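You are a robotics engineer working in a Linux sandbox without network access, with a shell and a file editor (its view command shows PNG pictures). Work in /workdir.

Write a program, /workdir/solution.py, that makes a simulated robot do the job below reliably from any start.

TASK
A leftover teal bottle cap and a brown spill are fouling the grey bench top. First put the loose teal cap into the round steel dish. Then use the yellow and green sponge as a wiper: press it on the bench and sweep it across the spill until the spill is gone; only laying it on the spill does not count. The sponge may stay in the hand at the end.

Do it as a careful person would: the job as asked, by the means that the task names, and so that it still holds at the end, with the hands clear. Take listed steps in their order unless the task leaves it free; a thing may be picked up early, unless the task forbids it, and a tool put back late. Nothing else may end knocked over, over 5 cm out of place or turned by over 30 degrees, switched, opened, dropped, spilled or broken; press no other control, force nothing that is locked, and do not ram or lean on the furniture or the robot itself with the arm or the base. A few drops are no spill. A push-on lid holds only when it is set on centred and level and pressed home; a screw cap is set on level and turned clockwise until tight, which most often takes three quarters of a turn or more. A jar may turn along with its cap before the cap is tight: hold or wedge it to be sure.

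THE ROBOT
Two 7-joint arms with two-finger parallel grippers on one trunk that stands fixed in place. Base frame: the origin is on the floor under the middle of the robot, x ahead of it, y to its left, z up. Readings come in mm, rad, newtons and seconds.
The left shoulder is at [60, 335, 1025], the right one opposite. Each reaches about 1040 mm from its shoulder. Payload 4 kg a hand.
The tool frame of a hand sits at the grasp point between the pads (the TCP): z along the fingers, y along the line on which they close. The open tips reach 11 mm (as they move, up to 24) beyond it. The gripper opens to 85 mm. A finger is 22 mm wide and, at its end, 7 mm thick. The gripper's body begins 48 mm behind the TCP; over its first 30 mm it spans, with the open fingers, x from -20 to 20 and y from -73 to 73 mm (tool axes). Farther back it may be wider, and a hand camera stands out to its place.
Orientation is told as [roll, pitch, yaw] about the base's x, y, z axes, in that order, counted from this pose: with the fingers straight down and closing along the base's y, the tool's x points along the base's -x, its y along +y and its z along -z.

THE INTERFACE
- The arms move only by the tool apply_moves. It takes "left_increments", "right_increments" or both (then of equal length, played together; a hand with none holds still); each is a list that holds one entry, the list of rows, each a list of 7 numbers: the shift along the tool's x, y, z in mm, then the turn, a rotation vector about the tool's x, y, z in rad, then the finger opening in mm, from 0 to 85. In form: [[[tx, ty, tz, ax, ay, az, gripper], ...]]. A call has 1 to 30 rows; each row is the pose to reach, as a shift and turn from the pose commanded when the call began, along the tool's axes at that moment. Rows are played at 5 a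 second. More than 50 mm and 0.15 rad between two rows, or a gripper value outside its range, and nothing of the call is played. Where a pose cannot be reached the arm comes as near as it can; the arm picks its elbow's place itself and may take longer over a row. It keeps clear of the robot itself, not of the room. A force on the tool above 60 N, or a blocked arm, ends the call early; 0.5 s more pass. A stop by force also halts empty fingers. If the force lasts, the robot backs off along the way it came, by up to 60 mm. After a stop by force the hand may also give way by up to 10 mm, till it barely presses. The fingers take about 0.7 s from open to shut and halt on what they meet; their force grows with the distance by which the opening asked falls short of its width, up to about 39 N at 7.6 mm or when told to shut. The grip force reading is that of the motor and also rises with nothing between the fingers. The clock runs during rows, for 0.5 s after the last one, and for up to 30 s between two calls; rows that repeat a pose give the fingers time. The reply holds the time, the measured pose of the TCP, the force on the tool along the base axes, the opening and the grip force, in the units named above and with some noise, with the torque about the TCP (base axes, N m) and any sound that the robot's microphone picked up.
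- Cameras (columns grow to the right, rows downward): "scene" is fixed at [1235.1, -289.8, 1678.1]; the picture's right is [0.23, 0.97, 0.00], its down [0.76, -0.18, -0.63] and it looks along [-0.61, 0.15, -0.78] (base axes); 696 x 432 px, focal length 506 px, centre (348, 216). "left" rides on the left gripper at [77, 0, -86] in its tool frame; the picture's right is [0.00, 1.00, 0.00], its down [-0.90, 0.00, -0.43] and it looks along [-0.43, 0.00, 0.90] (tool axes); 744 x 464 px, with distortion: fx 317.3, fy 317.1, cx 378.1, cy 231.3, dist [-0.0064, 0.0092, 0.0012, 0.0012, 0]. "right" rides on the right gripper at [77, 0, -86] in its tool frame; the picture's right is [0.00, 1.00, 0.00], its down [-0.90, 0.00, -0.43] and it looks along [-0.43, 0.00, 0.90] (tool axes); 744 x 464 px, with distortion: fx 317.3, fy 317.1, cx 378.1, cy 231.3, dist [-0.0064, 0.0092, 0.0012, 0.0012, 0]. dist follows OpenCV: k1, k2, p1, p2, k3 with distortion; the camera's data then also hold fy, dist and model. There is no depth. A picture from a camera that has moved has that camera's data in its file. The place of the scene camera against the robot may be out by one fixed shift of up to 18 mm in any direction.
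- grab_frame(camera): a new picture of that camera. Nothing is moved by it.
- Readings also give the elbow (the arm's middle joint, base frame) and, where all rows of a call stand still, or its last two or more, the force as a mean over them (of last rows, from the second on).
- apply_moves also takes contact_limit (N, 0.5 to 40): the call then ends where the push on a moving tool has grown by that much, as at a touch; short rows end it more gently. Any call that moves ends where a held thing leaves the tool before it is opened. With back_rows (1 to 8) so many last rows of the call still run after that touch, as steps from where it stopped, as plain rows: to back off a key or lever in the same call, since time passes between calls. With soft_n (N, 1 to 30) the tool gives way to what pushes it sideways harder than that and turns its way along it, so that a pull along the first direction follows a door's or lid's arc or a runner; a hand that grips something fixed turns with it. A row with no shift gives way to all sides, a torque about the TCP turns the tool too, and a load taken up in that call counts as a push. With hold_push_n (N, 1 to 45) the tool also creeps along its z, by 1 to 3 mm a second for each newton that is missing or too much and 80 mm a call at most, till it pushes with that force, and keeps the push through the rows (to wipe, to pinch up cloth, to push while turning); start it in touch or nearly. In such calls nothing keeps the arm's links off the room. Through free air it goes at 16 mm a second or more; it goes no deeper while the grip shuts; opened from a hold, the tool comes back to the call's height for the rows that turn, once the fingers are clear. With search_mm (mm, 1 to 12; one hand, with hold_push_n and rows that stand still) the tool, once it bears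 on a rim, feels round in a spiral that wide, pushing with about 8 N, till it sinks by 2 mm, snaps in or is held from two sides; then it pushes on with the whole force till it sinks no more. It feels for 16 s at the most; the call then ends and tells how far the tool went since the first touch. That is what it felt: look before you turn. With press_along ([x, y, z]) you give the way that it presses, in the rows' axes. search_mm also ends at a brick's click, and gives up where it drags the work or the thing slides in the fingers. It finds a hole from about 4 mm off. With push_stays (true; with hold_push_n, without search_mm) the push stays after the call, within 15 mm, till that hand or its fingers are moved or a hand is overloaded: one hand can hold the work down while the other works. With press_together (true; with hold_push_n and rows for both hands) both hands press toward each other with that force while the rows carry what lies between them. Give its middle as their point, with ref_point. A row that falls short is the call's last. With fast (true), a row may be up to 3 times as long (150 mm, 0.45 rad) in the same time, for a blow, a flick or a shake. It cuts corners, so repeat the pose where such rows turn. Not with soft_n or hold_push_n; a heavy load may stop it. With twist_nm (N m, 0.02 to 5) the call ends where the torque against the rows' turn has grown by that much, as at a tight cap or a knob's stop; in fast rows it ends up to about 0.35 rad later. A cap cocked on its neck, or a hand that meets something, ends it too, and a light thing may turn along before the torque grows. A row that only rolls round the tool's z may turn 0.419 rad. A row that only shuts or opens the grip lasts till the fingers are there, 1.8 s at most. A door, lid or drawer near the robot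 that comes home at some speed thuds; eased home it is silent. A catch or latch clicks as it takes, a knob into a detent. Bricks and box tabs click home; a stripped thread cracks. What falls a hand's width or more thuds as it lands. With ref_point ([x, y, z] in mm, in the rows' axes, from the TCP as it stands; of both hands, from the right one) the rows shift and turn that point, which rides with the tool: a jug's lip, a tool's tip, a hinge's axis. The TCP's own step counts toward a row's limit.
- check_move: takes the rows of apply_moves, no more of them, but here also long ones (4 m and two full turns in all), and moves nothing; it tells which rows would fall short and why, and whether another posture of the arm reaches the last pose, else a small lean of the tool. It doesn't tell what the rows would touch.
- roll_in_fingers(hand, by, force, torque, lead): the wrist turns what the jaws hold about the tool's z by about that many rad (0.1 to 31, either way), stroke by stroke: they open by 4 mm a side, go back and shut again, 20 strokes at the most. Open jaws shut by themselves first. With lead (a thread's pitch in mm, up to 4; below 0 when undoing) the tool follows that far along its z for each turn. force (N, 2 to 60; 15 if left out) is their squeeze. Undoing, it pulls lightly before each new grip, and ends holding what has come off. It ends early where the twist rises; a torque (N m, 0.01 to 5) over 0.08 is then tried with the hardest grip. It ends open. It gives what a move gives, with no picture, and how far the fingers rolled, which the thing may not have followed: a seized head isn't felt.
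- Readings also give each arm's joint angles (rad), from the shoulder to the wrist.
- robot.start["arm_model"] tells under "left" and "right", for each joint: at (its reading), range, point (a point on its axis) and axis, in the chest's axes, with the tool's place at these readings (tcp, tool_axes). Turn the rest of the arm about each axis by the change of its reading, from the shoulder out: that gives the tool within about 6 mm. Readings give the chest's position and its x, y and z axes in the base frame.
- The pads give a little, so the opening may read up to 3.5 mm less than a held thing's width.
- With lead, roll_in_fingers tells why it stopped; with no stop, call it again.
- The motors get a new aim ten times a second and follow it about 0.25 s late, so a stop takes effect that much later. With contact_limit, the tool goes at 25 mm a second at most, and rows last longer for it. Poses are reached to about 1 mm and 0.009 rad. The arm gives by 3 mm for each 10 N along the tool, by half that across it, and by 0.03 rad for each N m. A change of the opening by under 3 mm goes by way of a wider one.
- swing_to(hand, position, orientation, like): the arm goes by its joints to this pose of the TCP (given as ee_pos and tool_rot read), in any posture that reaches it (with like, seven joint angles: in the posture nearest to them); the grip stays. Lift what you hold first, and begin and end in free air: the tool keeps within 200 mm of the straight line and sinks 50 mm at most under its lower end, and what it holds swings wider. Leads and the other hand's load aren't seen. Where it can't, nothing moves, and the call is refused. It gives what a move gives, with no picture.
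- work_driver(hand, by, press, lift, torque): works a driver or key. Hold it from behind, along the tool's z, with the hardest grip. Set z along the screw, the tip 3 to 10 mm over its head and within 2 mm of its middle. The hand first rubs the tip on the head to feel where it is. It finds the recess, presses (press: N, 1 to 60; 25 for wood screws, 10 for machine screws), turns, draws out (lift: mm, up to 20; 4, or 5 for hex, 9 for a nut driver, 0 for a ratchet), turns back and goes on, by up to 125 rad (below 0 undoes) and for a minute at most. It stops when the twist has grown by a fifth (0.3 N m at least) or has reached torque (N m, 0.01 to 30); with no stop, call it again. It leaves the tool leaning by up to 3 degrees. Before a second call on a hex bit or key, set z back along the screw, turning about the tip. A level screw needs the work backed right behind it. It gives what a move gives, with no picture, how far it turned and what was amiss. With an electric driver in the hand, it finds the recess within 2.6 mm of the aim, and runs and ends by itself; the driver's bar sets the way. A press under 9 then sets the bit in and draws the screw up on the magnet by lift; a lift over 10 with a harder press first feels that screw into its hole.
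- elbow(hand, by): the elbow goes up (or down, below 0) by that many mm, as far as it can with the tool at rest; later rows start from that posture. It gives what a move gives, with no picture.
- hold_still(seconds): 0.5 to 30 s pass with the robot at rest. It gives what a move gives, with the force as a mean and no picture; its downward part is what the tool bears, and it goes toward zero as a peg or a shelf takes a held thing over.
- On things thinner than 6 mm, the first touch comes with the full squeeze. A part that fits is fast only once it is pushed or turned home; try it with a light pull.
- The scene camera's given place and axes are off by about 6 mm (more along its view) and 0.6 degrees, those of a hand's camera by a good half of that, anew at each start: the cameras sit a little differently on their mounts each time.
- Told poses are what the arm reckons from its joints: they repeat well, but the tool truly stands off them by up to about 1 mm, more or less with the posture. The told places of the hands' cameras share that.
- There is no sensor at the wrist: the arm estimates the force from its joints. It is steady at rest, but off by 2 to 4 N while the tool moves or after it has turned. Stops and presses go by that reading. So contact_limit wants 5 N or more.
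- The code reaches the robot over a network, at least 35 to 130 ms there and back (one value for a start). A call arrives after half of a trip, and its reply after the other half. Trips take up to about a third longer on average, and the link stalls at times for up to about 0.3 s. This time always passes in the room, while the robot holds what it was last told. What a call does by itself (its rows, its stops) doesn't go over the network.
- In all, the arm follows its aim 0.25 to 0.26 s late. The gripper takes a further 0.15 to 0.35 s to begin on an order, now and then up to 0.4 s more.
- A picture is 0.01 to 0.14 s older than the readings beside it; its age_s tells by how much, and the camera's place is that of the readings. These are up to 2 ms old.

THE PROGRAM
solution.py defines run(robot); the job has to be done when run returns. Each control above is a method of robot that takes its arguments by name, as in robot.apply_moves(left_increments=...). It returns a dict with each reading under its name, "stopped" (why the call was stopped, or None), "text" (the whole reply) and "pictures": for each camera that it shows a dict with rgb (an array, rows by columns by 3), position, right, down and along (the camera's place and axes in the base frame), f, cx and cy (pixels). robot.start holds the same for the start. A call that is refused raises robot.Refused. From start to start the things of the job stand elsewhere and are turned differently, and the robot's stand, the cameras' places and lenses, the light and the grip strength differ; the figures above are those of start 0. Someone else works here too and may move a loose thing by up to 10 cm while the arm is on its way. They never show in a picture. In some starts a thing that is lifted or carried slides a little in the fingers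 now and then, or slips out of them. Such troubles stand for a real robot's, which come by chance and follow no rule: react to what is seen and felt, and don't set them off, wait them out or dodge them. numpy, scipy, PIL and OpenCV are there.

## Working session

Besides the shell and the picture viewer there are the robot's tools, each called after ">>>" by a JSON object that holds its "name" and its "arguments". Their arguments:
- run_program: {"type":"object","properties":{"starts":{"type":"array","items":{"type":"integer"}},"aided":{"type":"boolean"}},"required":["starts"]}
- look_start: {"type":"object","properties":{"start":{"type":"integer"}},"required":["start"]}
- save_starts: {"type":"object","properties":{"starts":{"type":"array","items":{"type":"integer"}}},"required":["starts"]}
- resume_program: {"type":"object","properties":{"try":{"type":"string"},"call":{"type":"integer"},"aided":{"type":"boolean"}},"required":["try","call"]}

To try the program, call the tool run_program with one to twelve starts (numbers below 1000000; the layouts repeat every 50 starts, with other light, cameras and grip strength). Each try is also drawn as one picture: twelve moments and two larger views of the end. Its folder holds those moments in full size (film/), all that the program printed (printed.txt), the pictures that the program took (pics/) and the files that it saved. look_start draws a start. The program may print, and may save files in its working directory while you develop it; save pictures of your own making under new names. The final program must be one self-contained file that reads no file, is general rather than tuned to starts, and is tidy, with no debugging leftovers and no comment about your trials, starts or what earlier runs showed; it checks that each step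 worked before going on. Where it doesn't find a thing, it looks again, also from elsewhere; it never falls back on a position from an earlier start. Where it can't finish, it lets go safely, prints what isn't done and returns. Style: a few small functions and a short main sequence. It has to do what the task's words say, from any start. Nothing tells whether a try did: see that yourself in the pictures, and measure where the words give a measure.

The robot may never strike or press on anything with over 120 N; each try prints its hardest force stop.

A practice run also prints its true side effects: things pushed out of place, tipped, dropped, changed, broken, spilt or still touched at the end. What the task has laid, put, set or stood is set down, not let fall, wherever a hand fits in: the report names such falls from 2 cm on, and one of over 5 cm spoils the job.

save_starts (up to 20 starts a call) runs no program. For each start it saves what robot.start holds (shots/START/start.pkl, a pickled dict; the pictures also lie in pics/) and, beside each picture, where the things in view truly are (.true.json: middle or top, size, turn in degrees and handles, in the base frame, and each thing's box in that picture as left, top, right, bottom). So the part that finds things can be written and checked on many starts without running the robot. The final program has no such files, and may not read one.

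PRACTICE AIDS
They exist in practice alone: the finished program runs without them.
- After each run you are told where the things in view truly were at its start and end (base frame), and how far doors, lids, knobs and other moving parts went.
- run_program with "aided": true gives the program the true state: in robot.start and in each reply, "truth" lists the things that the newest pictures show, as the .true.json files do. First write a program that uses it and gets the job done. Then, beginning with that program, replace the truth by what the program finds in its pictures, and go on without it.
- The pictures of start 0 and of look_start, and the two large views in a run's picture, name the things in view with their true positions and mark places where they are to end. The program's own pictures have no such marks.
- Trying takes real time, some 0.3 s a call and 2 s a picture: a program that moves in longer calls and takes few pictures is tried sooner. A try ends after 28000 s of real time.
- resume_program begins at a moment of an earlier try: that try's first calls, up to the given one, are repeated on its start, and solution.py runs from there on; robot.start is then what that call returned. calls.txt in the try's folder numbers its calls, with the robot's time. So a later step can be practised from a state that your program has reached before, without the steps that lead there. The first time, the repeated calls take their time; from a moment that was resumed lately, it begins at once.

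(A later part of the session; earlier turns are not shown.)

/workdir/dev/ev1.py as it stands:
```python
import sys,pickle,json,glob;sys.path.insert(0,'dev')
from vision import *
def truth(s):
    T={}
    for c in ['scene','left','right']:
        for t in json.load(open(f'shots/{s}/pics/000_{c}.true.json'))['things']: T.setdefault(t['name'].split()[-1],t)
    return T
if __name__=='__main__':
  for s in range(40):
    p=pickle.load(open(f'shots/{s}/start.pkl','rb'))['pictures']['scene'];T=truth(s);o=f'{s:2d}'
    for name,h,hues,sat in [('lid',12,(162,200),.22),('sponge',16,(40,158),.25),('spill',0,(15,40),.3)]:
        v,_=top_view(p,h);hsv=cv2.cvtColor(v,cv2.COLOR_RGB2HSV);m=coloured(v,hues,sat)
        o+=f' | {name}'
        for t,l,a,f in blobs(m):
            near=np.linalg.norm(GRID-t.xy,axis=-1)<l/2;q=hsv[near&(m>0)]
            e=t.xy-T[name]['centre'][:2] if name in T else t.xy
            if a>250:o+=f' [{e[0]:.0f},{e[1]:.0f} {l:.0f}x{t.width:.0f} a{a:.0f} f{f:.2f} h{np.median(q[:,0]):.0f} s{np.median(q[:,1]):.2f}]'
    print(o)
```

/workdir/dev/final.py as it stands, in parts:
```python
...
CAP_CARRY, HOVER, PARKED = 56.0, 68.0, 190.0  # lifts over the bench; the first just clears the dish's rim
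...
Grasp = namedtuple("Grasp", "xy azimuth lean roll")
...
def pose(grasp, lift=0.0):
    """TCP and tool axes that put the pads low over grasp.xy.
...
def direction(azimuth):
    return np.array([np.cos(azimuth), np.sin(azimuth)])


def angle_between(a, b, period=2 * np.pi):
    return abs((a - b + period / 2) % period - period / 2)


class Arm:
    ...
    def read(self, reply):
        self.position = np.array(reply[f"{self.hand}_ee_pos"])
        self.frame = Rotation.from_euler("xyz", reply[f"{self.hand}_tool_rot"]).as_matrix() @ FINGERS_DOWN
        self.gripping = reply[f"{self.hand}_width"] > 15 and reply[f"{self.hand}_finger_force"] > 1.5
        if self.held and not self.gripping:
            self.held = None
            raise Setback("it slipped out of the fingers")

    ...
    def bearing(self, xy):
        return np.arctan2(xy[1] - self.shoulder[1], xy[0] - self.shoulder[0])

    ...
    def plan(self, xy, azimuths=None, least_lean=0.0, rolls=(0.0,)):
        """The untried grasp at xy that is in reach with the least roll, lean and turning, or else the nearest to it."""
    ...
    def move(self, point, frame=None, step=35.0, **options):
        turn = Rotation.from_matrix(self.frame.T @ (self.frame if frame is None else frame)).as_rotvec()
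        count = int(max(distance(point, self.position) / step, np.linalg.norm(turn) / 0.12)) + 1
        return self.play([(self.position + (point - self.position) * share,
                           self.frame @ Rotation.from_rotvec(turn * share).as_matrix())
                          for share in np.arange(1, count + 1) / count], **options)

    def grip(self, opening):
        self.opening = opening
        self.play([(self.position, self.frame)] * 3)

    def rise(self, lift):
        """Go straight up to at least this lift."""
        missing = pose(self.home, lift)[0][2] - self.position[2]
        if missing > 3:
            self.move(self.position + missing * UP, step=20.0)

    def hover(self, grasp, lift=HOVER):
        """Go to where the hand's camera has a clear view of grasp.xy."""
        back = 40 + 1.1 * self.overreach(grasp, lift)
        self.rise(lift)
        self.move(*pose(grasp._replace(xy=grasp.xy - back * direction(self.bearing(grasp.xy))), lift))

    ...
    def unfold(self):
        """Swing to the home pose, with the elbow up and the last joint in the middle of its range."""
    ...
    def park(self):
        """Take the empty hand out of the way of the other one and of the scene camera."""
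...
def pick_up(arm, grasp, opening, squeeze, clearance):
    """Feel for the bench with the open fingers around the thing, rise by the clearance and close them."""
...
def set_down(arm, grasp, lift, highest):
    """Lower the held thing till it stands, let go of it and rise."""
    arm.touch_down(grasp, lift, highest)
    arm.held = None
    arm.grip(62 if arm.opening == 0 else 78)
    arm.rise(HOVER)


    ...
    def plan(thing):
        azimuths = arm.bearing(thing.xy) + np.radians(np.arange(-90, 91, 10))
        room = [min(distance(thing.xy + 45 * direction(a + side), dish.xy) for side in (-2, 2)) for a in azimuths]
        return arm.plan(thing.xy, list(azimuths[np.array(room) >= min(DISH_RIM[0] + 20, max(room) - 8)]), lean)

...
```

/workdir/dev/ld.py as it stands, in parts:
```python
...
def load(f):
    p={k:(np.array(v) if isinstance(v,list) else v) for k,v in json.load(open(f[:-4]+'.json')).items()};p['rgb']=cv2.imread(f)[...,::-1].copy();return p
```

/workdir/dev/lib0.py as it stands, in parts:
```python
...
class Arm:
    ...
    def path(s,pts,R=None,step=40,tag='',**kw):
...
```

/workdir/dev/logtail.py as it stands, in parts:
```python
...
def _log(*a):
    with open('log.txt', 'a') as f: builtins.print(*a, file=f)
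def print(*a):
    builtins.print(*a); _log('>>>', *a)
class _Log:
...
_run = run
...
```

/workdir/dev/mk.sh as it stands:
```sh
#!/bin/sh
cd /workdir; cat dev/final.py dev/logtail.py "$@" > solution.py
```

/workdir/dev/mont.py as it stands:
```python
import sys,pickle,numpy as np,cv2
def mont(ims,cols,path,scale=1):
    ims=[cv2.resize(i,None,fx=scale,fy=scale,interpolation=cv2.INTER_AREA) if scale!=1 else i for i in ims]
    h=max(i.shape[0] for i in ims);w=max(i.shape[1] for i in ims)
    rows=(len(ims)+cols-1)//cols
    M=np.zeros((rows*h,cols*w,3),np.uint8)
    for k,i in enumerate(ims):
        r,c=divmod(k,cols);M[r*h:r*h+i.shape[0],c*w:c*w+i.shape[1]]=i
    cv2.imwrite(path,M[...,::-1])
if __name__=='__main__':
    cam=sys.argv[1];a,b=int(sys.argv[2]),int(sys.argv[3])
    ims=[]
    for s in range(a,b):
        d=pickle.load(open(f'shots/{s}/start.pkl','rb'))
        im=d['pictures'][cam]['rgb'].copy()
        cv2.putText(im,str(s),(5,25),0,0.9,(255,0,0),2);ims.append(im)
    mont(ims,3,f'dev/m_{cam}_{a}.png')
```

```bash
cd /workdir && cat > dev/ends.py <<'E'
import sys,glob; sys.path.insert(0,'dev')
import cv2,numpy as np
from mont import mont
ims=[]
for d in sorted(glob.glob(f'runs/{sys.argv[1]}_*')):
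    sc=sorted(glob.glob(d+'/pics/*_scene.png')); hd=sorted(f for f in glob.glob(d+'/pics/*.png') if 'scene' not in f)
    a=cv2.imread(sc[0])[200:,60:640,::-1]; b=cv2.imread(sc[-1])[200:,60:640,::-1]
    c=cv2.resize(cv2.imread(hd[-1])[...,::-1],(372,232))
    im=np.hstack([a,b,c]); cv2.putText(im,d.split('start')[1],(5,25),0,0.9,(255,0,0),2); ims.append(im)
mont(ims,1,'dev/t.png',float(sys.argv[2]) if len(sys.argv)>2 else 0.8)
E
python dev/ends.py 007; grep -h "hold" runs/007_*/log.txt | cut -c1-130
```

```text
#49 t89.0 l [759.7, 126.5, 887.4] az-23 tilt30 F[-1.4, -5.1, 9.1] w40.6 f9.9 q[0.0, 0.9, -0.5, 1.3, 0.5, 0.6, -0.2] ['hold'] TRUE 
#50 t94.6 l [792.2, 120.5, 886.2] az-23 tilt30 F[-1.6, -3.7, 7.7] w40.6 f9.1 q[0.0, 0.9, -0.4, 1.1, 0.5, 0.6, -0.1] ['hold'] TRUE 
#53 t91.2 l [769.4, 29.3, 887.9] az-29 tilt30 F[-3.4, -3.9, 7.5] w40.6 f9.1 q[0.3, 0.9, -0.2, 1.1, 0.2, 0.6, 0.0] ['hold'] TRUE sp
#54 t96.7 l [804.2, 17.4, 887.1] az-29 tilt30 F[-1.5, -3.8, 8.3] w40.6 f9.1 q[0.3, 1.0, -0.2, 0.9, 0.1, 0.7, 0.1] ['hold'] TRUE sp
#49 t82.9 l [765.7, 81.6, 888.9] az-26 tilt30 F[-2.0, -3.0, 8.6] w42.0 f8.0 q[0.1, 0.9, -0.3, 1.2, 0.3, 0.6, -0.1] ['hold'] TRUE s
#50 t88.5 l [797.6, 70.9, 887.9] az-26 tilt30 F[-3.1, -4.5, 6.8] w42.5 f8.0 q[0.2, 1.0, -0.3, 1.0, 0.3, 0.7, -0.0] ['hold'] TRUE s
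#49 t86.7 l [709.6, 131.5, 887.0] az-24 tilt30 F[-4.2, -3.9, 6.9] w42.0 f9.1 q[0.3, 0.7, 0.1, 1.5, -0.4, 0.4, 0.5] ['hold'] TRUE s
#50 t92.3 l [740.6, 124.7, 885.3] az-24 tilt30 F[-3.8, -4.8, 7.2] w42.0 f9.1 q[0.3, 0.8, 0.1, 1.4, -0.3, 0.5, 0.4] ['hold'] TRUE s
#45 t88.1 l [810.9, 28.7, 887.4] az-28 tilt35 F[-1.3, -4.6, 8.6] w41.6 f8.5 q[0.1, 1.0, -0.6, 1.0, 0.6, 0.6, -0.2] ['hold'] TRUE s
#46 t93.7 l [845.3, 16.9, 885.9] az-28 tilt35 F[-1.2, -4.8, 8.3] w41.6 f9.7 q[0.2, 1.1, -0.6, 0.8, 0.6, 0.7, -0.1] ['hold'] TRUE s
#49 t89.3 l [758.8, 131.8, 888.4] az-22 tilt30 F[-2.2, -6.9, 8.7] w40.3 f9.1 q[0.1, 0.8, -0.2, 1.3, 0.1, 0.5, 0.1] ['hold'] TRUE s
#50 t94.9 l [792.3, 127.1, 887.8] az-22 tilt30 F[-3.0, -4.4, 7.7] w40.3 f8.7 q[0.2, 0.9, -0.2, 1.1, 0.1, 0.6, 0.1] ['hold'] TRUE s
#49 t85.9 l [756.2, 134.5, 888.0] az-22 tilt30 F[-0.6, -3.4, 7.9] w41.5 f8.5 q[-0.0, 0.9, -0.5, 1.3, 0.5, 0.6, -0.2] ['hold'] TRUE
#50 t91.5 l [788.3, 126.7, 886.4] az-22 tilt30 F[-1.0, -3.2, 8.7] w41.5 f8.8 q[0.0, 0.9, -0.4, 1.2, 0.5, 0.6, -0.1] ['hold'] TRUE 
#64 t101.6 l [813.4, 34.8, 888.4] az-27 tilt35 F[-2.2, -3.2, 8.4] w40.8 f8.9 q[0.2, 1.0, -0.4, 1.0, 0.4, 0.6, -0.1] ['hold'] TRUE 
#65 t107.2 l [847.6, 21.6, 887.0] az-27 tilt35 F[-1.9, -4.0, 7.9] w40.8 f8.7 q[0.2, 1.1, -0.4, 0.8, 0.4, 0.7, -0.0] ['hold'] TRUE 
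```

View /workdir/dev/t.png

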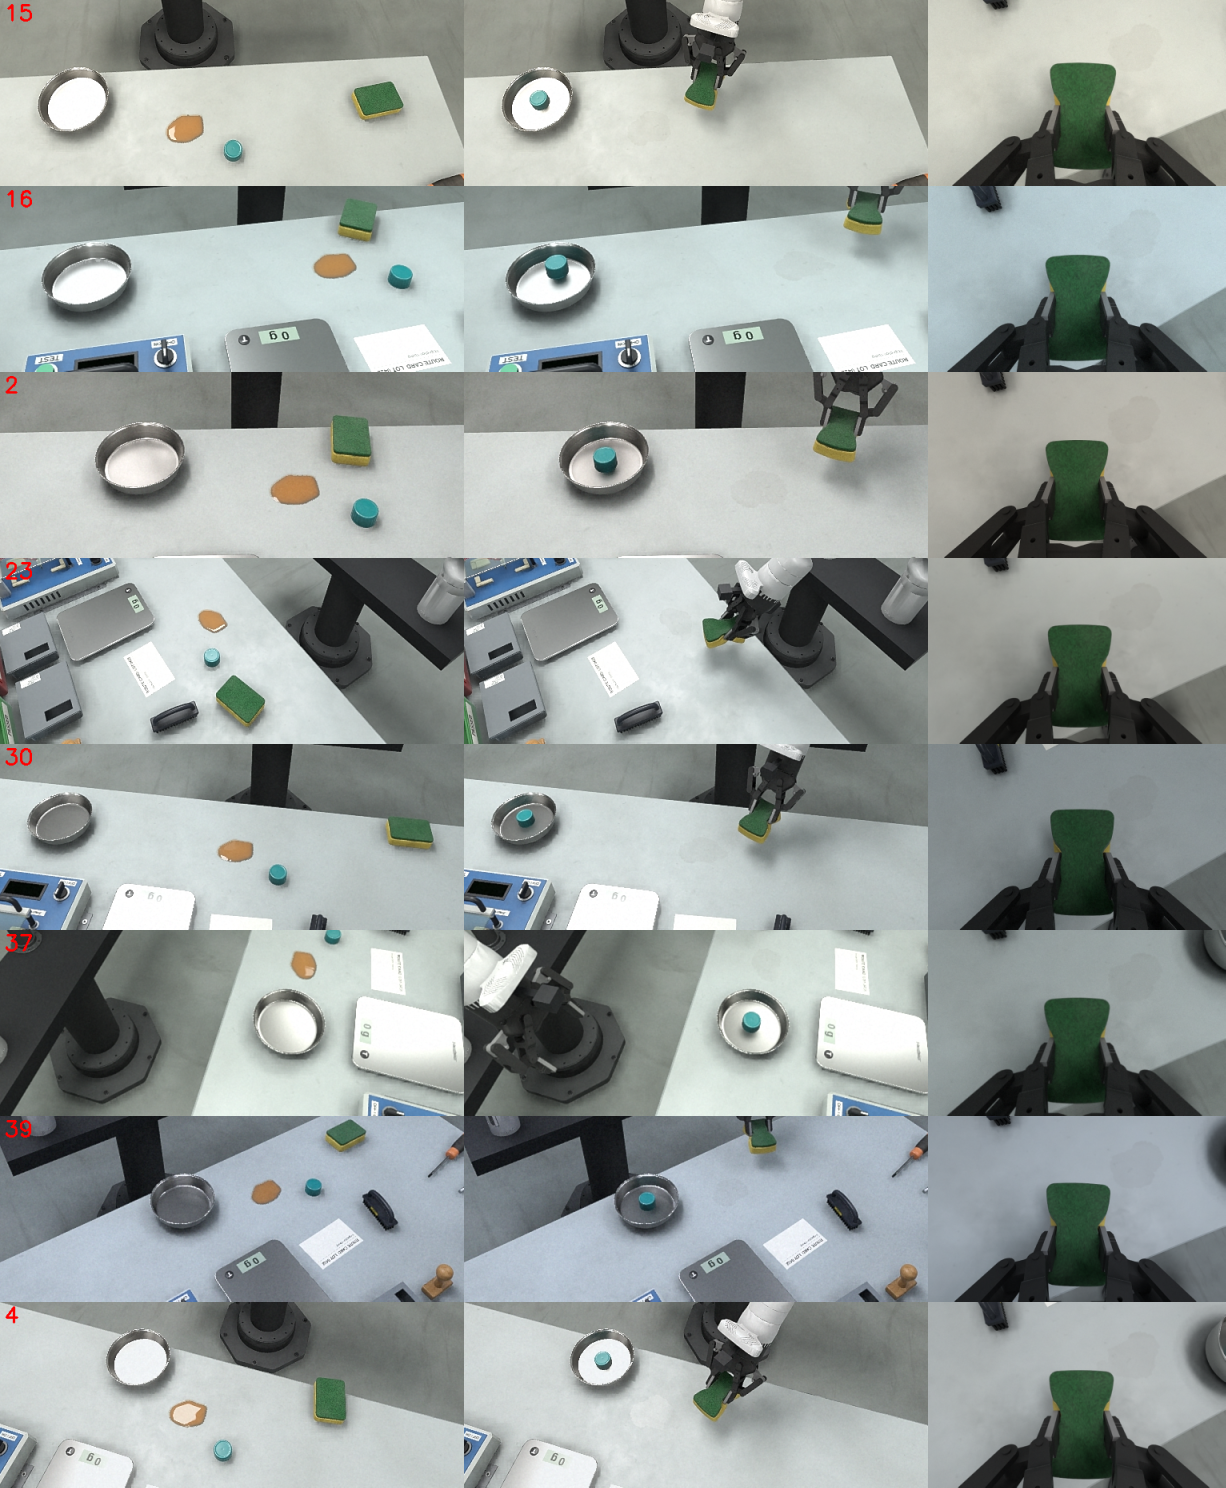

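```bash
cd /workdir && cat > dev/stress_tpl.py <<'E'


class _Inject(_Log):
    """dev only: blinds the scene camera or opens the fingers in mid-move"""
    blind = False; drop = None; cur = None
    def __getattr__(s, name):
        inner = _Log.__getattr__(s, name)
        def call(**kw):
            if s.drop and name == 'apply_moves':
                hand, kind, share = s.drop[0]
                rows = kw.get(hand + '_increments')
                if rows and 25 < rows[0][0][6] < 45 and (('hold_push_n' in kw) if kind == 'sweep' else (np.linalg.norm(rows[0][-1][:3]) > 90 and 'hold_push_n' not in kw)):
                    k = max(1, int(len(rows[0]) * share)); rows[0][k:] = [rows[0][k - 1][:6] + [85]] * 3 if kind == 'sweep' else [r[:6] + [85] for r in rows[0][k:]] + [rows[0][-1][:6] + [85]] * 3
                    s.drop = s.drop[1:]; _log('INJECT drop', kind)
            rep = inner(**kw)
            if 'left_ee_pos' in rep: s.cur = rep
            if s.blind and kw.get('camera') == 'scene':
                rep['pictures']['scene']['rgb'] = np.full_like(rep['pictures']['scene']['rgb'], 128)
            return rep
        return call

def _carry(arm, src, dst, az0=None, az1=None, sponge=False, lean0=None, lean1=None, roll1=0.0, fall=None):
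    lean = max(arm.plan(src).lean, arm.plan(dst).lean)
    g = Grasp(src, arm.bearing(src) if az0 is None else az0, lean if lean0 is None else lean0, 0.0)
    arm.hover(g)
    pick_up(arm, g, *((72, 39, 14) if sponge else (64, 0, 8))); arm.rise(HOVER)
    g = Grasp(dst, arm.bearing(dst) if az1 is None else az1, g.lean if lean1 is None else lean1, roll1)
    if fall:
        arm.move(*pose(g, HOVER)); arm.move(*pose(g, fall)); arm.held = None; arm.grip(85); arm.rise(HOVER + 40)
    else:
        set_down(arm, g, HOVER, HOVER)
    arm.park()

def run(robot):
    r = _Inject(robot)
    key = np.array(robot.start['left_ee_pos'] + robot.start['right_ee_pos'])
    s = min(_KEYS, key=lambda k: np.linalg.norm(key - _KEYS[k][0]))
    _, cap, dish, sponge, heading = _KEYS[s]; cap, dish, sponge = map(np.array, (cap, dish, sponge))
    what = _PLAN.get(s, ('none',)); print('scenario', s, what)
    L, R = Arm(r, 'left'), Arm(r, 'right')
    if what[0] in ('cap_by_dish', 'cap_shift', 'cap_side', 'sponge_to', 'sponge_side'):
        L.unfold(); R.unfold()
        az = min((heading, heading + np.pi), key=lambda a: angle_between(a, L.bearing(sponge)))
        if what[0] == 'cap_by_dish':
            a = np.radians(what[1]); _carry(R, cap, dish + what[2] * direction(a), az1=a if np.cos(a - R.bearing(dish)) > -0.1 else a + np.pi, lean0=0.75)
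        if what[0] == 'cap_shift': _carry(L, cap, cap + what[1], az1=None if len(what) < 3 else np.radians(what[2]))
        if what[0] == 'cap_side': _carry(L, cap, cap + what[1], lean0=0.15, lean1=1.33, fall=25, az1=np.radians(what[2]))
        if what[0] == 'sponge_to': _carry(L, sponge, np.array(what[1]), az, np.radians(what[2]), True)
        if what[0] == 'sponge_side': _carry(L, sponge, np.array(what[1]), az, np.radians(what[2]), True, roll1=1.15, fall=55)
        r.start = r.cur
    if what[0] == 'blind': r.blind = True
    if what[0] == 'drop': r.drop = list(what[1:])
    _log('PROGRAM BEGINS'); _run(r)
E
cat > dev/stress.py <<'E'
import sys,pickle; sys.path.insert(0,'dev')
import numpy as np
from ev1 import truth
K={}
for s in range(40):
    d=pickle.load(open(f'shots/{s}/start.pkl','rb'));T=truth(s)
    k=np.array(T['sponge']['corners']);e=max([k[1]-k[0],k[2]-k[1]],key=lambda v:np.linalg.norm(v[:2]))
    K[s]=(list(map(float,list(d['left_ee_pos'])+list(d['right_ee_pos']))),*[list(map(float,T[n]['centre'][:2])) for n in('lid','dish','sponge')],float(np.arctan2(e[1],e[0])))
if len(sys.argv)<2:
    for s in K: print(s,K[s][1:4],round(np.degrees(K[s][4]))%180)
else:
    open('dev/stress_gen.py','w').write(open('dev/stress_tpl.py').read()+f'_KEYS={K}\n_PLAN={sys.argv[1]}\n')
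E
python dev/stress.py
```

```text
0 ([810.0, 50.0], [823.0, -390.0], [678.0, 58.0]) 1
1 ([810.0, 50.0], [823.0, -417.0], [780.0, 236.0]) 95
2 ([810.0, 100.0], [701.0, -260.0], [655.0, 111.0]) 170
3 ([760.0, 150.0], [704.0, -156.0], [638.0, 285.0]) 49
4 ([860.0, 50.0], [716.0, -204.0], [687.0, 249.0]) 8
5 ([860.0, 100.0], [718.0, -317.0], [697.0, 279.0]) 58
6 ([860.0, 100.0], [811.0, -325.0], [823.0, 314.0]) 128
7 ([810.0, 150.0], [755.0, -166.0], [820.0, 284.0]) 126
8 ([860.0, 50.0], [791.0, -324.0], [727.0, 425.0]) 49
9 ([810.0, 100.0], [698.0, -374.0], [746.0, 326.0]) 49
10 ([760.0, 150.0], [765.0, -295.0], [897.0, 309.0]) 167
11 ([810.0, 100.0], [682.0, -263.0], [681.0, 336.0]) 130
12 ([810.0, 50.0], [771.0, -354.0], [664.0, 86.0]) 117
13 ([810.0, 150.0], [723.0, -199.0], [659.0, 322.0]) 38
14 ([810.0, 100.0], [761.0, -447.0], [685.0, 167.0]) 68
15 ([810.0, 150.0], [683.0, -191.0], [719.0, 482.0]) 98
16 ([810.0, 50.0], [735.0, -496.0], [644.0, 37.0]) 150
17 ([810.0, 100.0], [771.0, -257.0], [848.0, 292.0]) 153
18 ([810.0, 50.0], [709.0, -417.0], [653.0, 173.0]) 53
19 ([810.0, 50.0], [663.0, -254.0], [652.0, 394.0]) 172
20 ([760.0, 150.0], [671.0, -104.0], [681.0, 397.0]) 52
21 ([810.0, 100.0], [748.0, -334.0], [712.0, 228.0]) 24
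22 ([810.0, 50.0], [793.0, -416.0], [778.0, 306.0]) 173
23 ([760.0, 150.0], [695.0, -347.0], [762.0, 276.0]) 107
24 ([760.0, 150.0], [690.0, -251.0], [677.0, 250.0]) 111
25 ([860.0, 150.0], [757.0, -203.0], [716.0, 211.0]) 35
26 ([760.0, 150.0], [707.0, -314.0], [722.0, 318.0]) 147
27 ([810.0, 100.0], [724.0, -292.0], [722.0, 407.0]) 8
28 ([810.0, 50.0], [818.0, -448.0], [760.0, 321.0]) 130
29 ([810.0, 50.0], [756.0, -392.0], [823.0, 221.0]) 153
30 ([860.0, 50.0], [788.0, -478.0], [704.0, 351.0]) 90
31 ([860.0, 100.0], [749.0, -282.0], [761.0, 310.0]) 167
32 ([860.0, 100.0], [756.0, -332.0], [703.0, 308.0]) 135
33 ([810.0, 150.0], [731.0, -203.0], [676.0, 360.0]) 82
34 ([810.0, 100.0], [728.0, -347.0], [789.0, 331.0]) 166
35 ([810.0, 150.0], [727.0, -364.0], [836.0, 323.0]) 87
36 ([810.0, 100.0], [703.0, -429.0], [744.0, 373.0]) 67
37 ([810.0, 150.0], [742.0, -131.0], [820.0, 282.0]) 6
38 ([810.0, 100.0], [663.0, -293.0], [794.0, 207.0]) 26
39 ([810.0, 150.0], [689.0, -146.0], [716.0, 343.0]) 91
```

```bash
cd /workdir && python dev/stress.py "{11:('cap_by_dish',80,98),5:('cap_shift',[20,95]),21:('cap_shift',[75,45]),7:('drop',('left','carry',0.8)),8:('drop',('left','sweep',0.3)),9:('blind',),24:('cap_side',[-40,-20],0),27:('sponge_side',[730,330],20)}" && sh dev/mk.sh dev/stress_gen.py && python -c "import solution"
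```

```text
(no output)
```

>>> {"name": "run_program", "arguments": {"starts": [11,5,21,7,8,9,24,27], "aided": true}}

```text
start 11: the program ran to its end; ended at 129 s after 73 calls; force stops 0; side effects: none; picture: runs/008_start11/film.png
truly, at the start (base frame, mm): lid middle [810.0, 100.0, 872.0], turned -90.0 degrees; steel parts dish middle [682.0, -263.0, 881.0], turned 118.0 degrees; sponge middle [681.0, 336.0, 876.0]
truly, at the end (base frame, mm): lid middle [687.0, -263.0, 886.0], turned 18.0 degrees; steel parts dish middle [682.0, -264.0, 881.0], turned 118.0 degrees; sponge middle [699.0, 134.0, 936.0]; antistatic brush middle [950.0, 180.0, 889.0], turned -10.0 degrees; left bench drawer middle [712.0, 270.0, 693.0], slid to 0.0 (shut 0.0, open 220.0); route card middle [950.0, 35.0, 860.0], turned -87.0 degrees; middle bench drawer middle [712.0, -110.0, 693.0], slid to 0.0 (shut 0.0, open 220.0); cross screwdriver middle [920.0, 470.0, 875.0], turned -80.0 degrees; bench scale middle [990.0, -150.0, 869.0], turned -90.0 degrees; bolt middle [1010.0, 425.0, 869.0], turned -90.0 degrees
truly, parts that move: bench scale tare button slides from 0 (shut) to 2 (open) mm: -0 at the start, -0 to -0 on the way, -0 at the end; middle bench drawer slides from 0 (shut) to 220 (open) mm: 0 at the start, 0 to 0 on the way, 0 at the end; left bench drawer slides from 0 (shut) to 220 (open) mm: 0 at the start, 0 to 0 on the way, 0 at the end
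scenario 11 ('cap_by_dish', 80, 98)
Done: the cap lies in the dish and the spill is gone.

start 5: the program ran to its end; ended at 163 s after 89 calls; force stops 0; side effects: none; picture: runs/008_start5/film.png
truly, at the start (base frame, mm): lid middle [860.0, 100.0, 872.0], turned -90.0 degrees; steel parts dish middle [718.0, -317.0, 881.0], turned -93.0 degrees; sponge middle [697.0, 279.0, 876.0]
truly, at the end (base frame, mm): lid middle [719.0, -314.0, 886.0], turned -122.0 degrees; steel parts dish middle [718.0, -317.0, 881.0], turned -93.0 degrees; sponge middle [744.0, 133.0, 936.0]; antistatic brush middle [1000.0, 180.0, 889.0], turned -10.0 degrees; left bench drawer middle [762.0, 270.0, 693.0], slid to 0.0 (shut 0.0, open 220.0); route card middle [1000.0, 35.0, 860.0], turned -87.0 degrees; safety goggles middle [800.0, -110.0, 696.0], turned -90.0 degrees; middle bench drawer middle [762.0, -110.0, 693.0], slid to 0.0 (shut 0.0, open 220.0); bench scale tare button middle [954.0, -205.0, 879.0], slid to -0.0 (shut 0.0, open 2.0); bench scale middle [1040.0, -150.0, 869.0], turned -90.0 degrees
truly, parts that move: left bench drawer slides from 0 (shut) to 220 (open) mm: 0 at the start, 0 to 0 on the way, 0 at the end; middle bench drawer slides from 0 (shut) to 220 (open) mm: 0 at the start, 0 to 0 on the way, 0 at the end; bench scale tare button slides from 0 (shut) to 2 (open) mm: -0 at the start, -0 to -0 on the way, -0 at the end; tester power switch turns from 0 (shut) to 90 (open) degrees: 0 at the start, 0 to 0 on the way, 0 at the end; green test button slides from 0 (shut) to 4 (open) mm: -0 at the start, -0 to -0 on the way, -0 at the end; sprung test probes slides from 0 (shut) to 5 (open) mm: -0 at the start, -0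 to -0 on the way, -0 at the end; tester lid turns from 0 (shut) to 100 (open) degrees: 0 at the start, 0 to 0 on the way, 0 at the end
scenario 5 ('cap_shift', [20, 95])
Done: the cap lies in the dish and the spill is gone.

start 21: the program ran to its end; ended at 133 s after 70 calls; force stops 0; side effects: none; picture: runs/008_start21/film.png
truly, at the start (base frame, mm): lid middle [810.0, 100.0, 872.0], turned -90.0 degrees; steel parts dish middle [748.0, -334.0, 881.0], turned 14.0 degrees; sponge middle [712.0, 228.0, 876.0]
truly, at the end (base frame, mm): lid middle [749.0, -339.0, 886.0], turned -116.0 degrees; steel parts dish middle [748.0, -334.0, 881.0], turned 14.0 degrees; sponge middle [696.0, 132.0, 935.0]; antistatic brush middle [952.0, 183.0, 889.0], turned -14.0 degrees; route card middle [950.0, 35.0, 860.0], turned -87.0 degrees; left bench drawer middle [712.0, 270.0, 693.0], slid to 0.0 (shut 0.0, open 220.0); middle bench drawer middle [712.0, -110.0, 693.0], slid to 0.0 (shut 0.0, open 220.0); bench scale tare button middle [904.0, -205.0, 879.0], slid to -0.0 (shut 0.0, open 2.0); bench scale middle [990.0, -150.0, 869.0], turned -90.0 degrees; cross screwdriver middle [920.0, 470.0, 875.0], turned -80.0 degrees; bolt middle [1010.0, 425.0, 869.0], turned -90.0 degrees
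truly, parts that move: left bench drawer slides from 0 (shut) to 220 (open) mm: 0 at the start, 0 to 0 on the way, 0 at the end; middle bench drawer slides from 0 (shut) to 220 (open) mm: 0 at the start, 0 to 0 on the way, 0 at the end; bench scale tare button slides from 0 (shut) to 2 (open) mm: -0 at the start, -0 to -0 on the way, -0 at the end; tester power switch turns from 0 (shut) to 90 (open) degrees: 0 at the start, 0 to 0 on the way, 0 at the end
scenario 21 ('cap_shift', [75, 45])
Done: the cap lies in the dish and the spill is gone.

start 7: the program ran to its end; ended at 148 s after 90 calls; force stops 0; side effects: none; picture: runs/008_start7/film.png
truly, at the start (base frame, mm): lid middle [810.0, 150.0, 872.0], turned -90.0 degrees; steel parts dish middle [755.0, -166.0, 881.0], turned 87.0 degrees; sponge middle [820.0, 284.0, 876.0]
truly, at the end (base frame, mm): lid middle [754.0, -155.0, 886.0], turned -107.0 degrees; steel parts dish middle [755.0, -166.0, 881.0], turned 87.0 degrees; sponge middle [688.0, 183.0, 935.0]; antistatic brush middle [950.0, 230.0, 889.0], turned -10.0 degrees; left bench drawer middle [712.0, 320.0, 693.0], slid to 0.0 (shut 0.0, open 220.0); route card middle [950.0, 85.0, 860.0], turned -87.0 degrees; middle bench drawer middle [712.0, -60.0, 693.0], slid to 0.0 (shut 0.0, open 220.0); bench scale tare button middle [904.0, -155.0, 879.0], slid to -0.0 (shut 0.0, open 2.0); cross screwdriver middle [920.0, 520.0, 875.0], turned -80.0 degrees; bench scale middle [990.0, -100.0, 869.0], turned -90.0 degrees
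truly, parts that move: middle bench drawer slides from 0 (shut) to 220 (open) mm: 0 at the start, 0 to 0 on the way, 0 at the end; left bench drawer slides from 0 (shut) to 220 (open) mm: 0 at the start, 0 to 0 on the way, 0 at the end; bench scale tare button slides from 0 (shut) to 2 (open) mm: -0 at the start, -0 to -0 on the way, -0 at the end; tester power switch turns from 0 (shut) to 90 (open) degrees: 0 at the start, 0 to 0 on the way, 0 at the end; green test button slides from 0 (shut) to 4 (open) mm: -0 at the start, -0 to -0 on the way, -0 at the end; tester lid turns from 0 (shut) to 100 (open) degrees: 0 at the start, 0 to 0 on the way, 0 at the end
scenario 7 ('drop', ('left', 'carry', 0.8))
Setback in put_cap_in_dish: it slipped out of the fingers
Setback in put_cap_in_dish: it slipped out of the fingers
Setback in put_cap_in_dish: stopped in row 1 (right hand): the held thing left the tool; the commanded pose is now the measured one
Setback in wipe_spill: it slipped out of the fingers
Done: the cap lies in the dish and the spill is gone.

start 8: the program ran to its end; ended at 134 s after 73 calls; force stops 0; side effects: none; picture: runs/008_start8/film.png
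truly, at the start (base frame, mm): lid middle [860.0, 50.0, 872.0], turned -90.0 degrees; steel parts dish middle [791.0, -324.0, 881.0], turned -29.0 degrees; sponge middle [727.0, 425.0, 876.0]
truly, at the end (base frame, mm): lid middle [792.0, -322.0, 886.0], turned -114.0 degrees; steel parts dish middle [791.0, -324.0, 881.0], turned -29.0 degrees; sponge middle [663.0, 1.0, 934.0]; route card middle [1000.0, -15.0, 860.0], turned -87.0 degrees; left bench drawer middle [762.0, 220.0, 693.0], slid to 0.0 (shut 0.0, open 220.0); antistatic brush middle [1000.0, 130.0, 889.0], turned -10.0 degrees; bench scale tare button middle [954.0, -255.0, 879.0], slid to -0.0 (shut 0.0, open 2.0); bench scale middle [1040.0, -200.0, 869.0], turned -90.0 degrees
truly, parts that move: middle bench drawer slides from 0 (shut) to 220 (open) mm: 0 at the start, 0 to 0 on the way, 0 at the end; bench scale tare button slides from 0 (shut) to 2 (open) mm: -0 at the start, -0 to -0 on the way, -0 at the end; left bench drawer slides from 0 (shut) to 220 (open) mm: 0 at the start, 0 to 0 on the way, 0 at the end; tester power switch turns from 0 (shut) to 90 (open) degrees: 0 at the start, 0 to 0 on the way, 0 at the end; green test button slides from 0 (shut) to 4 (open) mm: -0 at the start, -0 to -0 on the way, -0 at the end; sprung test probes slides from 0 (shut) to 5 (open) mm: -0 at the start, -0 to -0 on the way, -0 at the end; tester lid turns from 0 (shut) to 100 (open) degrees: 0 at the start, 0 to 0 on the way, 0 at the end
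scenario 8 ('drop', ('left', 'sweep', 0.3))
Setback in wipe_spill: it slipped out of the fingers
Done: the cap lies in the dish and the spill is gone.

start 9: the program ran to its end; ended at 129 s after 80 calls; force stops 0; side effects: none; picture: runs/008_start9/film.png
truly, at the start (base frame, mm): lid middle [810.0, 100.0, 872.0], turned -90.0 degrees; steel parts dish middle [698.0, -374.0, 881.0], turned -174.0 degrees; sponge middle [746.0, 326.0, 876.0]
truly, at the end (base frame, mm): lid middle [703.0, -423.0, 886.0], turned -128.0 degrees; steel parts dish middle [702.0, -429.0, 881.0], turned -174.0 degrees; sponge middle [748.0, 324.0, 876.0]; tester power switch middle [945.0, -325.0, 927.0], turned to 0.0 degrees (shut 0.0, open 90.0); bench scale tare button middle [904.0, -205.0, 879.0], slid to -0.0 (shut 0.0, open 2.0); bench scale middle [990.0, -150.0, 869.0], turned -90.0 degrees; tester lid middle [1096.0, -405.0, 963.0], turned to 0.0 degrees (shut 0.0, open 100.0)
truly, parts that move: tester power switch turns from 0 (shut) to 90 (open) degrees: 0 at the start, 0 to 0 on the way, 0 at the end; bench scale tare button slides from 0 (shut) to 2 (open) mm: -0 at the start, -0 to -0 on the way, -0 at the end; middle bench drawer slides from 0 (shut) to 220 (open) mm: 0 at the start, 0 to 0 on the way, 0 at the end; tester lid turns from 0 (shut) to 100 (open) degrees: 0 at the start, 0 to 0 on the way, 0 at the end; left bench drawer slides from 0 (shut) to 220 (open) mm: 0 at the start, 0 to 0 on the way, 0 at the end
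scenario 9 ('blind',)
Done: the cap lies in the dish and the spill is gone.

start 24: the program ran to its end; ended at 131 s after 70 calls; force stops 0; side effects: none; picture: runs/008_start24/film.png
truly, at the start (base frame, mm): lid middle [760.0, 150.0, 872.0], turned -90.0 degrees; steel parts dish middle [690.0, -251.0, 881.0], turned -99.0 degrees; sponge middle [677.0, 250.0, 876.0]
truly, at the end (base frame, mm): lid middle [688.0, -249.0, 886.0], turned -67.0 degrees; steel parts dish middle [690.0, -251.0, 881.0], turned -99.0 degrees; sponge middle [641.0, 181.0, 934.0]; antistatic brush middle [900.0, 230.0, 889.0], turned -10.0 degrees; left bench drawer middle [662.0, 320.0, 693.0], slid to 0.0 (shut 0.0, open 220.0); route card middle [900.0, 85.0, 860.0], turned -87.0 degrees; middle bench drawer middle [662.0, -60.0, 693.0], slid to 0.0 (shut 0.0, open 220.0); bench scale tare button middle [854.0, -155.0, 879.0], slid to -0.0 (shut 0.0, open 2.0); bench scale middle [940.0, -100.0, 869.0], turned -90.0 degrees
truly, parts that move: left bench drawer slides from 0 (shut) to 220 (open) mm: 0 at the start, 0 to 0 on the way, 0 at the end; middle bench drawer slides from 0 (shut) to 220 (open) mm: 0 at the start, 0 to 0 on the way, 0 at the end; bench scale tare button slides from 0 (shut) to 2 (open) mm: -0 at the start, -0 to -0 on the way, -0 at the end; tester power switch turns from 0 (shut) to 90 (open) degrees: 0 at the start, 0 to 0 on the way, 0 at the end; green test button slides from 0 (shut) to 4 (open) mm: -0 at the start, -0 to -0 on the way, -0 at the end; sprung test probes slides from 0 (shut) to 5 (open) mm: -0 at the start, -0 to -0 on the way, -0 at the end; tester lid turns from 0 (shut) to 100 (open) degrees: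 0 at the start, 0 to 0 on the way, 0 at the end
scenario 24 ('cap_side', [-40, -20], 0)
Done: the cap lies in the dish and the spill is gone.

start 27: the program ran to its end; ended at 124 s after 66 calls; force stops 0; side effects: none; picture: runs/008_start27/film.png
truly, at the start (base frame, mm): lid middle [810.0, 100.0, 872.0], turned -90.0 degrees; steel parts dish middle [724.0, -292.0, 881.0], turned 117.0 degrees; sponge middle [722.0, 407.0, 876.0]
truly, at the end (base frame, mm): lid middle [727.0, -288.0, 886.0], turned -117.0 degrees; steel parts dish middle [724.0, -292.0, 881.0], turned 117.0 degrees; sponge middle [695.0, 133.0, 934.0]; antistatic brush middle [950.0, 180.0, 889.0], turned -10.0 degrees; left bench drawer middle [712.0, 270.0, 693.0], slid to 0.0 (shut 0.0, open 220.0); middle bench drawer middle [712.0, -110.0, 693.0], slid to 0.0 (shut 0.0, open 220.0); bench scale tare button middle [904.0, -205.0, 879.0], slid to -0.0 (shut 0.0, open 2.0); bench scale middle [990.0, -150.0, 869.0], turned -90.0 degrees
truly, parts that move: left bench drawer slides from 0 (shut) to 220 (open) mm: 0 at the start, 0 to 0 on the way, 0 at the end; bench scale tare button slides from 0 (shut) to 2 (open) mm: -0 at the start, -0 to -0 on the way, -0 at the end; middle bench drawer slides from 0 (shut) to 220 (open) mm: 0 at the start, 0 to 0 on the way, 0 at the end; tester power switch turns from 0 (shut) to 90 (open) degrees: 0 at the start, 0 to 0 on the way, 0 at the end
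scenario 27 ('sponge_side', [730, 330], 20)
Done: the cap lies in the dish and the spill is gone.
```

```bash
cd /workdir && cat > dev/lg.sh <<'E'
#!/bin/sh
# usage: lg.sh rundir from to
sed -e 's/ F\[[^]]*\]//' -e 's/ q\[[^]]*\]//' -e 's/; the commanded pose is now the measured one//' runs/$1/log.txt | awk '/^#[0-9]+ pic/ && NF==3 {printf "%s ", $0; next} {print}' | sed -n "${2:-1},${3:-999}p" | cut -c1-200
E
sh dev/lg.sh 008_start7 11 85
```

```text
#9 pic right     find_cap ([811.8, 150.9], 0, 0)
#10 t25.3 r [803.8, 145.4, 920.6] az33 tilt37 w64.5 f0.0 
#11 t28.2 r [803.7, 145.1, 880.3] az33 tilt37 w64.5 f0.7 ['cont'] TOUCH
#12 t29.1 r [803.3, 145.8, 887.3] az33 tilt37 w64.5 f0.0 
#13 t31.6 r [803.2, 145.5, 887.8] az33 tilt37 w39.3 f32.1 
#14 t33.5 r [803.5, 145.4, 944.5] az33 tilt37 w39.3 f32.2  TRUE lid [810.0, 150.0, 929.0] 0
#15 t35.7 r [729.2, -55.1, 944.8] az21 tilt37 w0.0 f26.7  STOP stopped in row 8 (right hand): the held thing left the tool TRUE lid [788.0, 88.0, 872.0] 0
>>> Setback in put_cap_in_dish: it slipped out of the fingers
#16 t37.3 r [729.3, -50.9, 956.0] az21 tilt37 w0.0 f26.9 
#17 t39.3 r [729.5, -51.0, 955.1] az21 tilt37 w85.3 f0.1 
#18 t42.3 r [461.3, -334.7, 1077.9] az-0 tilt30 w85.3 f0.0 
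#19 pic scene     find_dish ([729.0, -168.5], 0, 0)
#20 pic scene     find_cap ([756.0, 97.2], 0, 0)
#21 pic scene     find_cap ([756.1, 97.2], 0, 0)
#22 t47.6 r [716.6, 70.9, 953.6] az32 tilt30 w85.3 f0.0 
#23 pic right     find_cap ([790.6, 88.1], 0, 0)
#24 t48.9 r [749.4, 64.1, 956.4] az30 tilt30 w85.3 f0.1 
#25 pic right     find_cap ([789.7, 88.4], 0, 0)
#26 t50.6 r [783.6, 84.8, 920.3] az30 tilt30 w64.5 f0.1 
#27 t53.5 r [783.8, 83.6, 880.2] az30 tilt30 w64.5 f0.2 ['cont'] TOUCH
#28 t54.5 r [782.9, 84.2, 887.9] az30 tilt30 w64.5 f0.0 
#29 t56.9 r [783.4, 83.7, 887.9] az30 tilt30 w39.3 f32.5  TRUE lid [788.0, 87.0, 872.0] 0
#30 t58.0 r [783.5, 84.0, 943.3] az30 tilt30 w39.3 f32.3  TRUE lid [788.0, 87.0, 927.0] 0
#31 t60.6 r [683.6, -180.3, 943.8] az14 tilt30 w39.3 f33.2  TRUE lid [689.0, -179.0, 928.0] 0
#32 pic right     find_dish ([759.0, -165.5], 0, 0)
#33 t62.3 r [712.7, -176.5, 943.7] az14 tilt30 w39.3 f32.6  TRUE lid [718.0, -175.0, 928.0] 0
#34 pic right     find_dish ([759.0, -165.5], 0, 0)
#35 t64.6 r [751.5, -168.0, 944.7] az13 tilt30 w27.9 f0.0  TRUE lid [754.0, -155.0, 886.0] 0
>>> Setback in put_cap_in_dish: it slipped out of the fingers
#36 t65.6 r [751.8, -167.7, 952.6] az13 tilt30 w0.0 f26.6  STOP stopped in row 1 (right hand): the held thing left the tool
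>>> Setback in put_cap_in_dish: stopped in row 1 (right hand): the held thing left the tool
#37 t66.4 r [751.6, -167.8, 956.7] az13 tilt30 w0.0 f26.5 
#38 t68.6 r [751.6, -167.8, 956.5] az13 tilt30 w85.3 f0.0 
#39 t71.5 r [461.9, -335.6, 1076.9] az-0 tilt30 w85.3 f0.0 
#40 pic scene     find_dish ([714.0, -164.0], 0, 0)
#41 pic scene     find_cap ([704.2, -155.7], 0, 0)
#42 t76.0 r [667.0, -175.7, 955.8] az15 tilt30 w85.3 f0.1 
#43 pic right     find_dish ([759.0, -165.5], 0, 0)
#44 t77.8 r [712.9, -176.6, 954.7] az14 tilt30 w85.3 f0.0 
#45 pic right     find_dish ([757.5, -167.0], 0, 0)
#46 pic right #47 t80.2 r [713.0, -177.0, 955.6] az14 tilt30 w85.3 f0.0 
#48 t83.6 r [461.8, -333.6, 1077.3] az0 tilt30 w85.3 f0.2 
#49 pic scene     find_spill ([719.8, 58.8], 0, 0)
#50 t86.9 l [676.1, 76.5, 955.4] az-23 tilt30 w85.3 f0.1 
#51 pic left     find_spill ([751.0, 53.3], 0, 0)
#52 t88.1 l [706.4, 71.6, 956.5] az-22 tilt30 w85.3 f0.0 
#53 pic left     find_spill ([750.3, 53.4], 0, 0)
#54 pic left #55 t90.0 l [706.6, 72.0, 956.6] az-22 tilt30 w85.3 f0.1 
#56 t92.9 l [461.3, 334.4, 1079.0] az0 tilt30 w85.3 f0.1 
#57 pic scene     find_sponge ([790.1, 297.9], 126, 81)
#58 t95.7 l [746.7, 305.4, 955.6] az-54 tilt30 w85.3 f0.1 
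#59 pic left     find_sponge ([823.0, 287.0], 126, 74)
#60 t97.0 l [777.8, 296.0, 955.4] az-54 tilt30 w85.3 f0.1 
#61 pic left     find_sponge ([821.2, 288.6], 126, 71)
#62 t99.0 l [817.4, 294.1, 920.0] az-54 tilt30 w82.3 f0.1 
#63 t102.0 l [817.0, 294.9, 876.8] az-54 tilt30 w82.3 f0.9 ['cont'] TOUCH
#64 t102.9 l [816.8, 294.0, 889.9] az-54 tilt30 w82.3 f0.0 
#65 t104.9 l [817.3, 294.7, 894.8] az-54 tilt30 w41.2 f7.8  TRUE spong [825.0, 284.0, 876.0] 
#66 t106.3 l [816.8, 294.4, 951.9] az-54 tilt30 w40.7 f6.7  TRUE spong [825.0, 283.0, 929.0] 
INJECT drop carry
#67 t108.5 l [759.1, 144.2, 957.1] az-22 tilt30 w85.3 f0.0  TRUE spong [763.0, 144.0, 876.0] 
>>> Setback in wipe_spill: it slipped out of the fingers
#68 t109.7 l [759.1, 144.1, 956.9] az-22 tilt30 w85.3 f0.0 
#69 t113.3 l [463.1, 333.1, 1078.4] az0 tilt30 w85.3 f0.1 
#70 pic scene     find_sponge ([731.6, 153.7], 159, 71)
#71 t116.8 l [685.6, 167.9, 956.2] az-20 tilt30 w85.3 f0.1 
#72 pic left     find_sponge ([765.3, 145.0], 159, 71)
#73 t118.3 l [719.3, 158.0, 955.5] az-21 tilt30 w85.3 f0.1 
#74 pic left     find_sponge ([762.5, 145.9], 158, 71)
#75 t119.9 l [756.3, 148.5, 920.5] az-22 tilt30 w82.3 f0.0 
#76 t123.0 l [756.6, 148.7, 876.8] az-22 tilt31 w82.3 f0.3 ['cont'] TOUCH
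#77 t123.8 l [754.6, 148.4, 889.3] az-22 tilt30 w82.3 f0.1 
#78 t125.8 l [755.9, 147.9, 893.9] az-22 tilt30 w41.2 f7.5  TRUE spong [765.0, 143.0, 876.0] 
#79 t127.2 l [755.9, 148.0, 952.3] az-22 tilt30 w41.2 f6.4  TRUE spong [766.0, 143.0, 931.0] 
#80 t128.0 l [759.0, 144.2, 956.0] az-22 tilt30 w40.7 f6.3  TRUE spong [769.0, 140.0, 934.0] 
```

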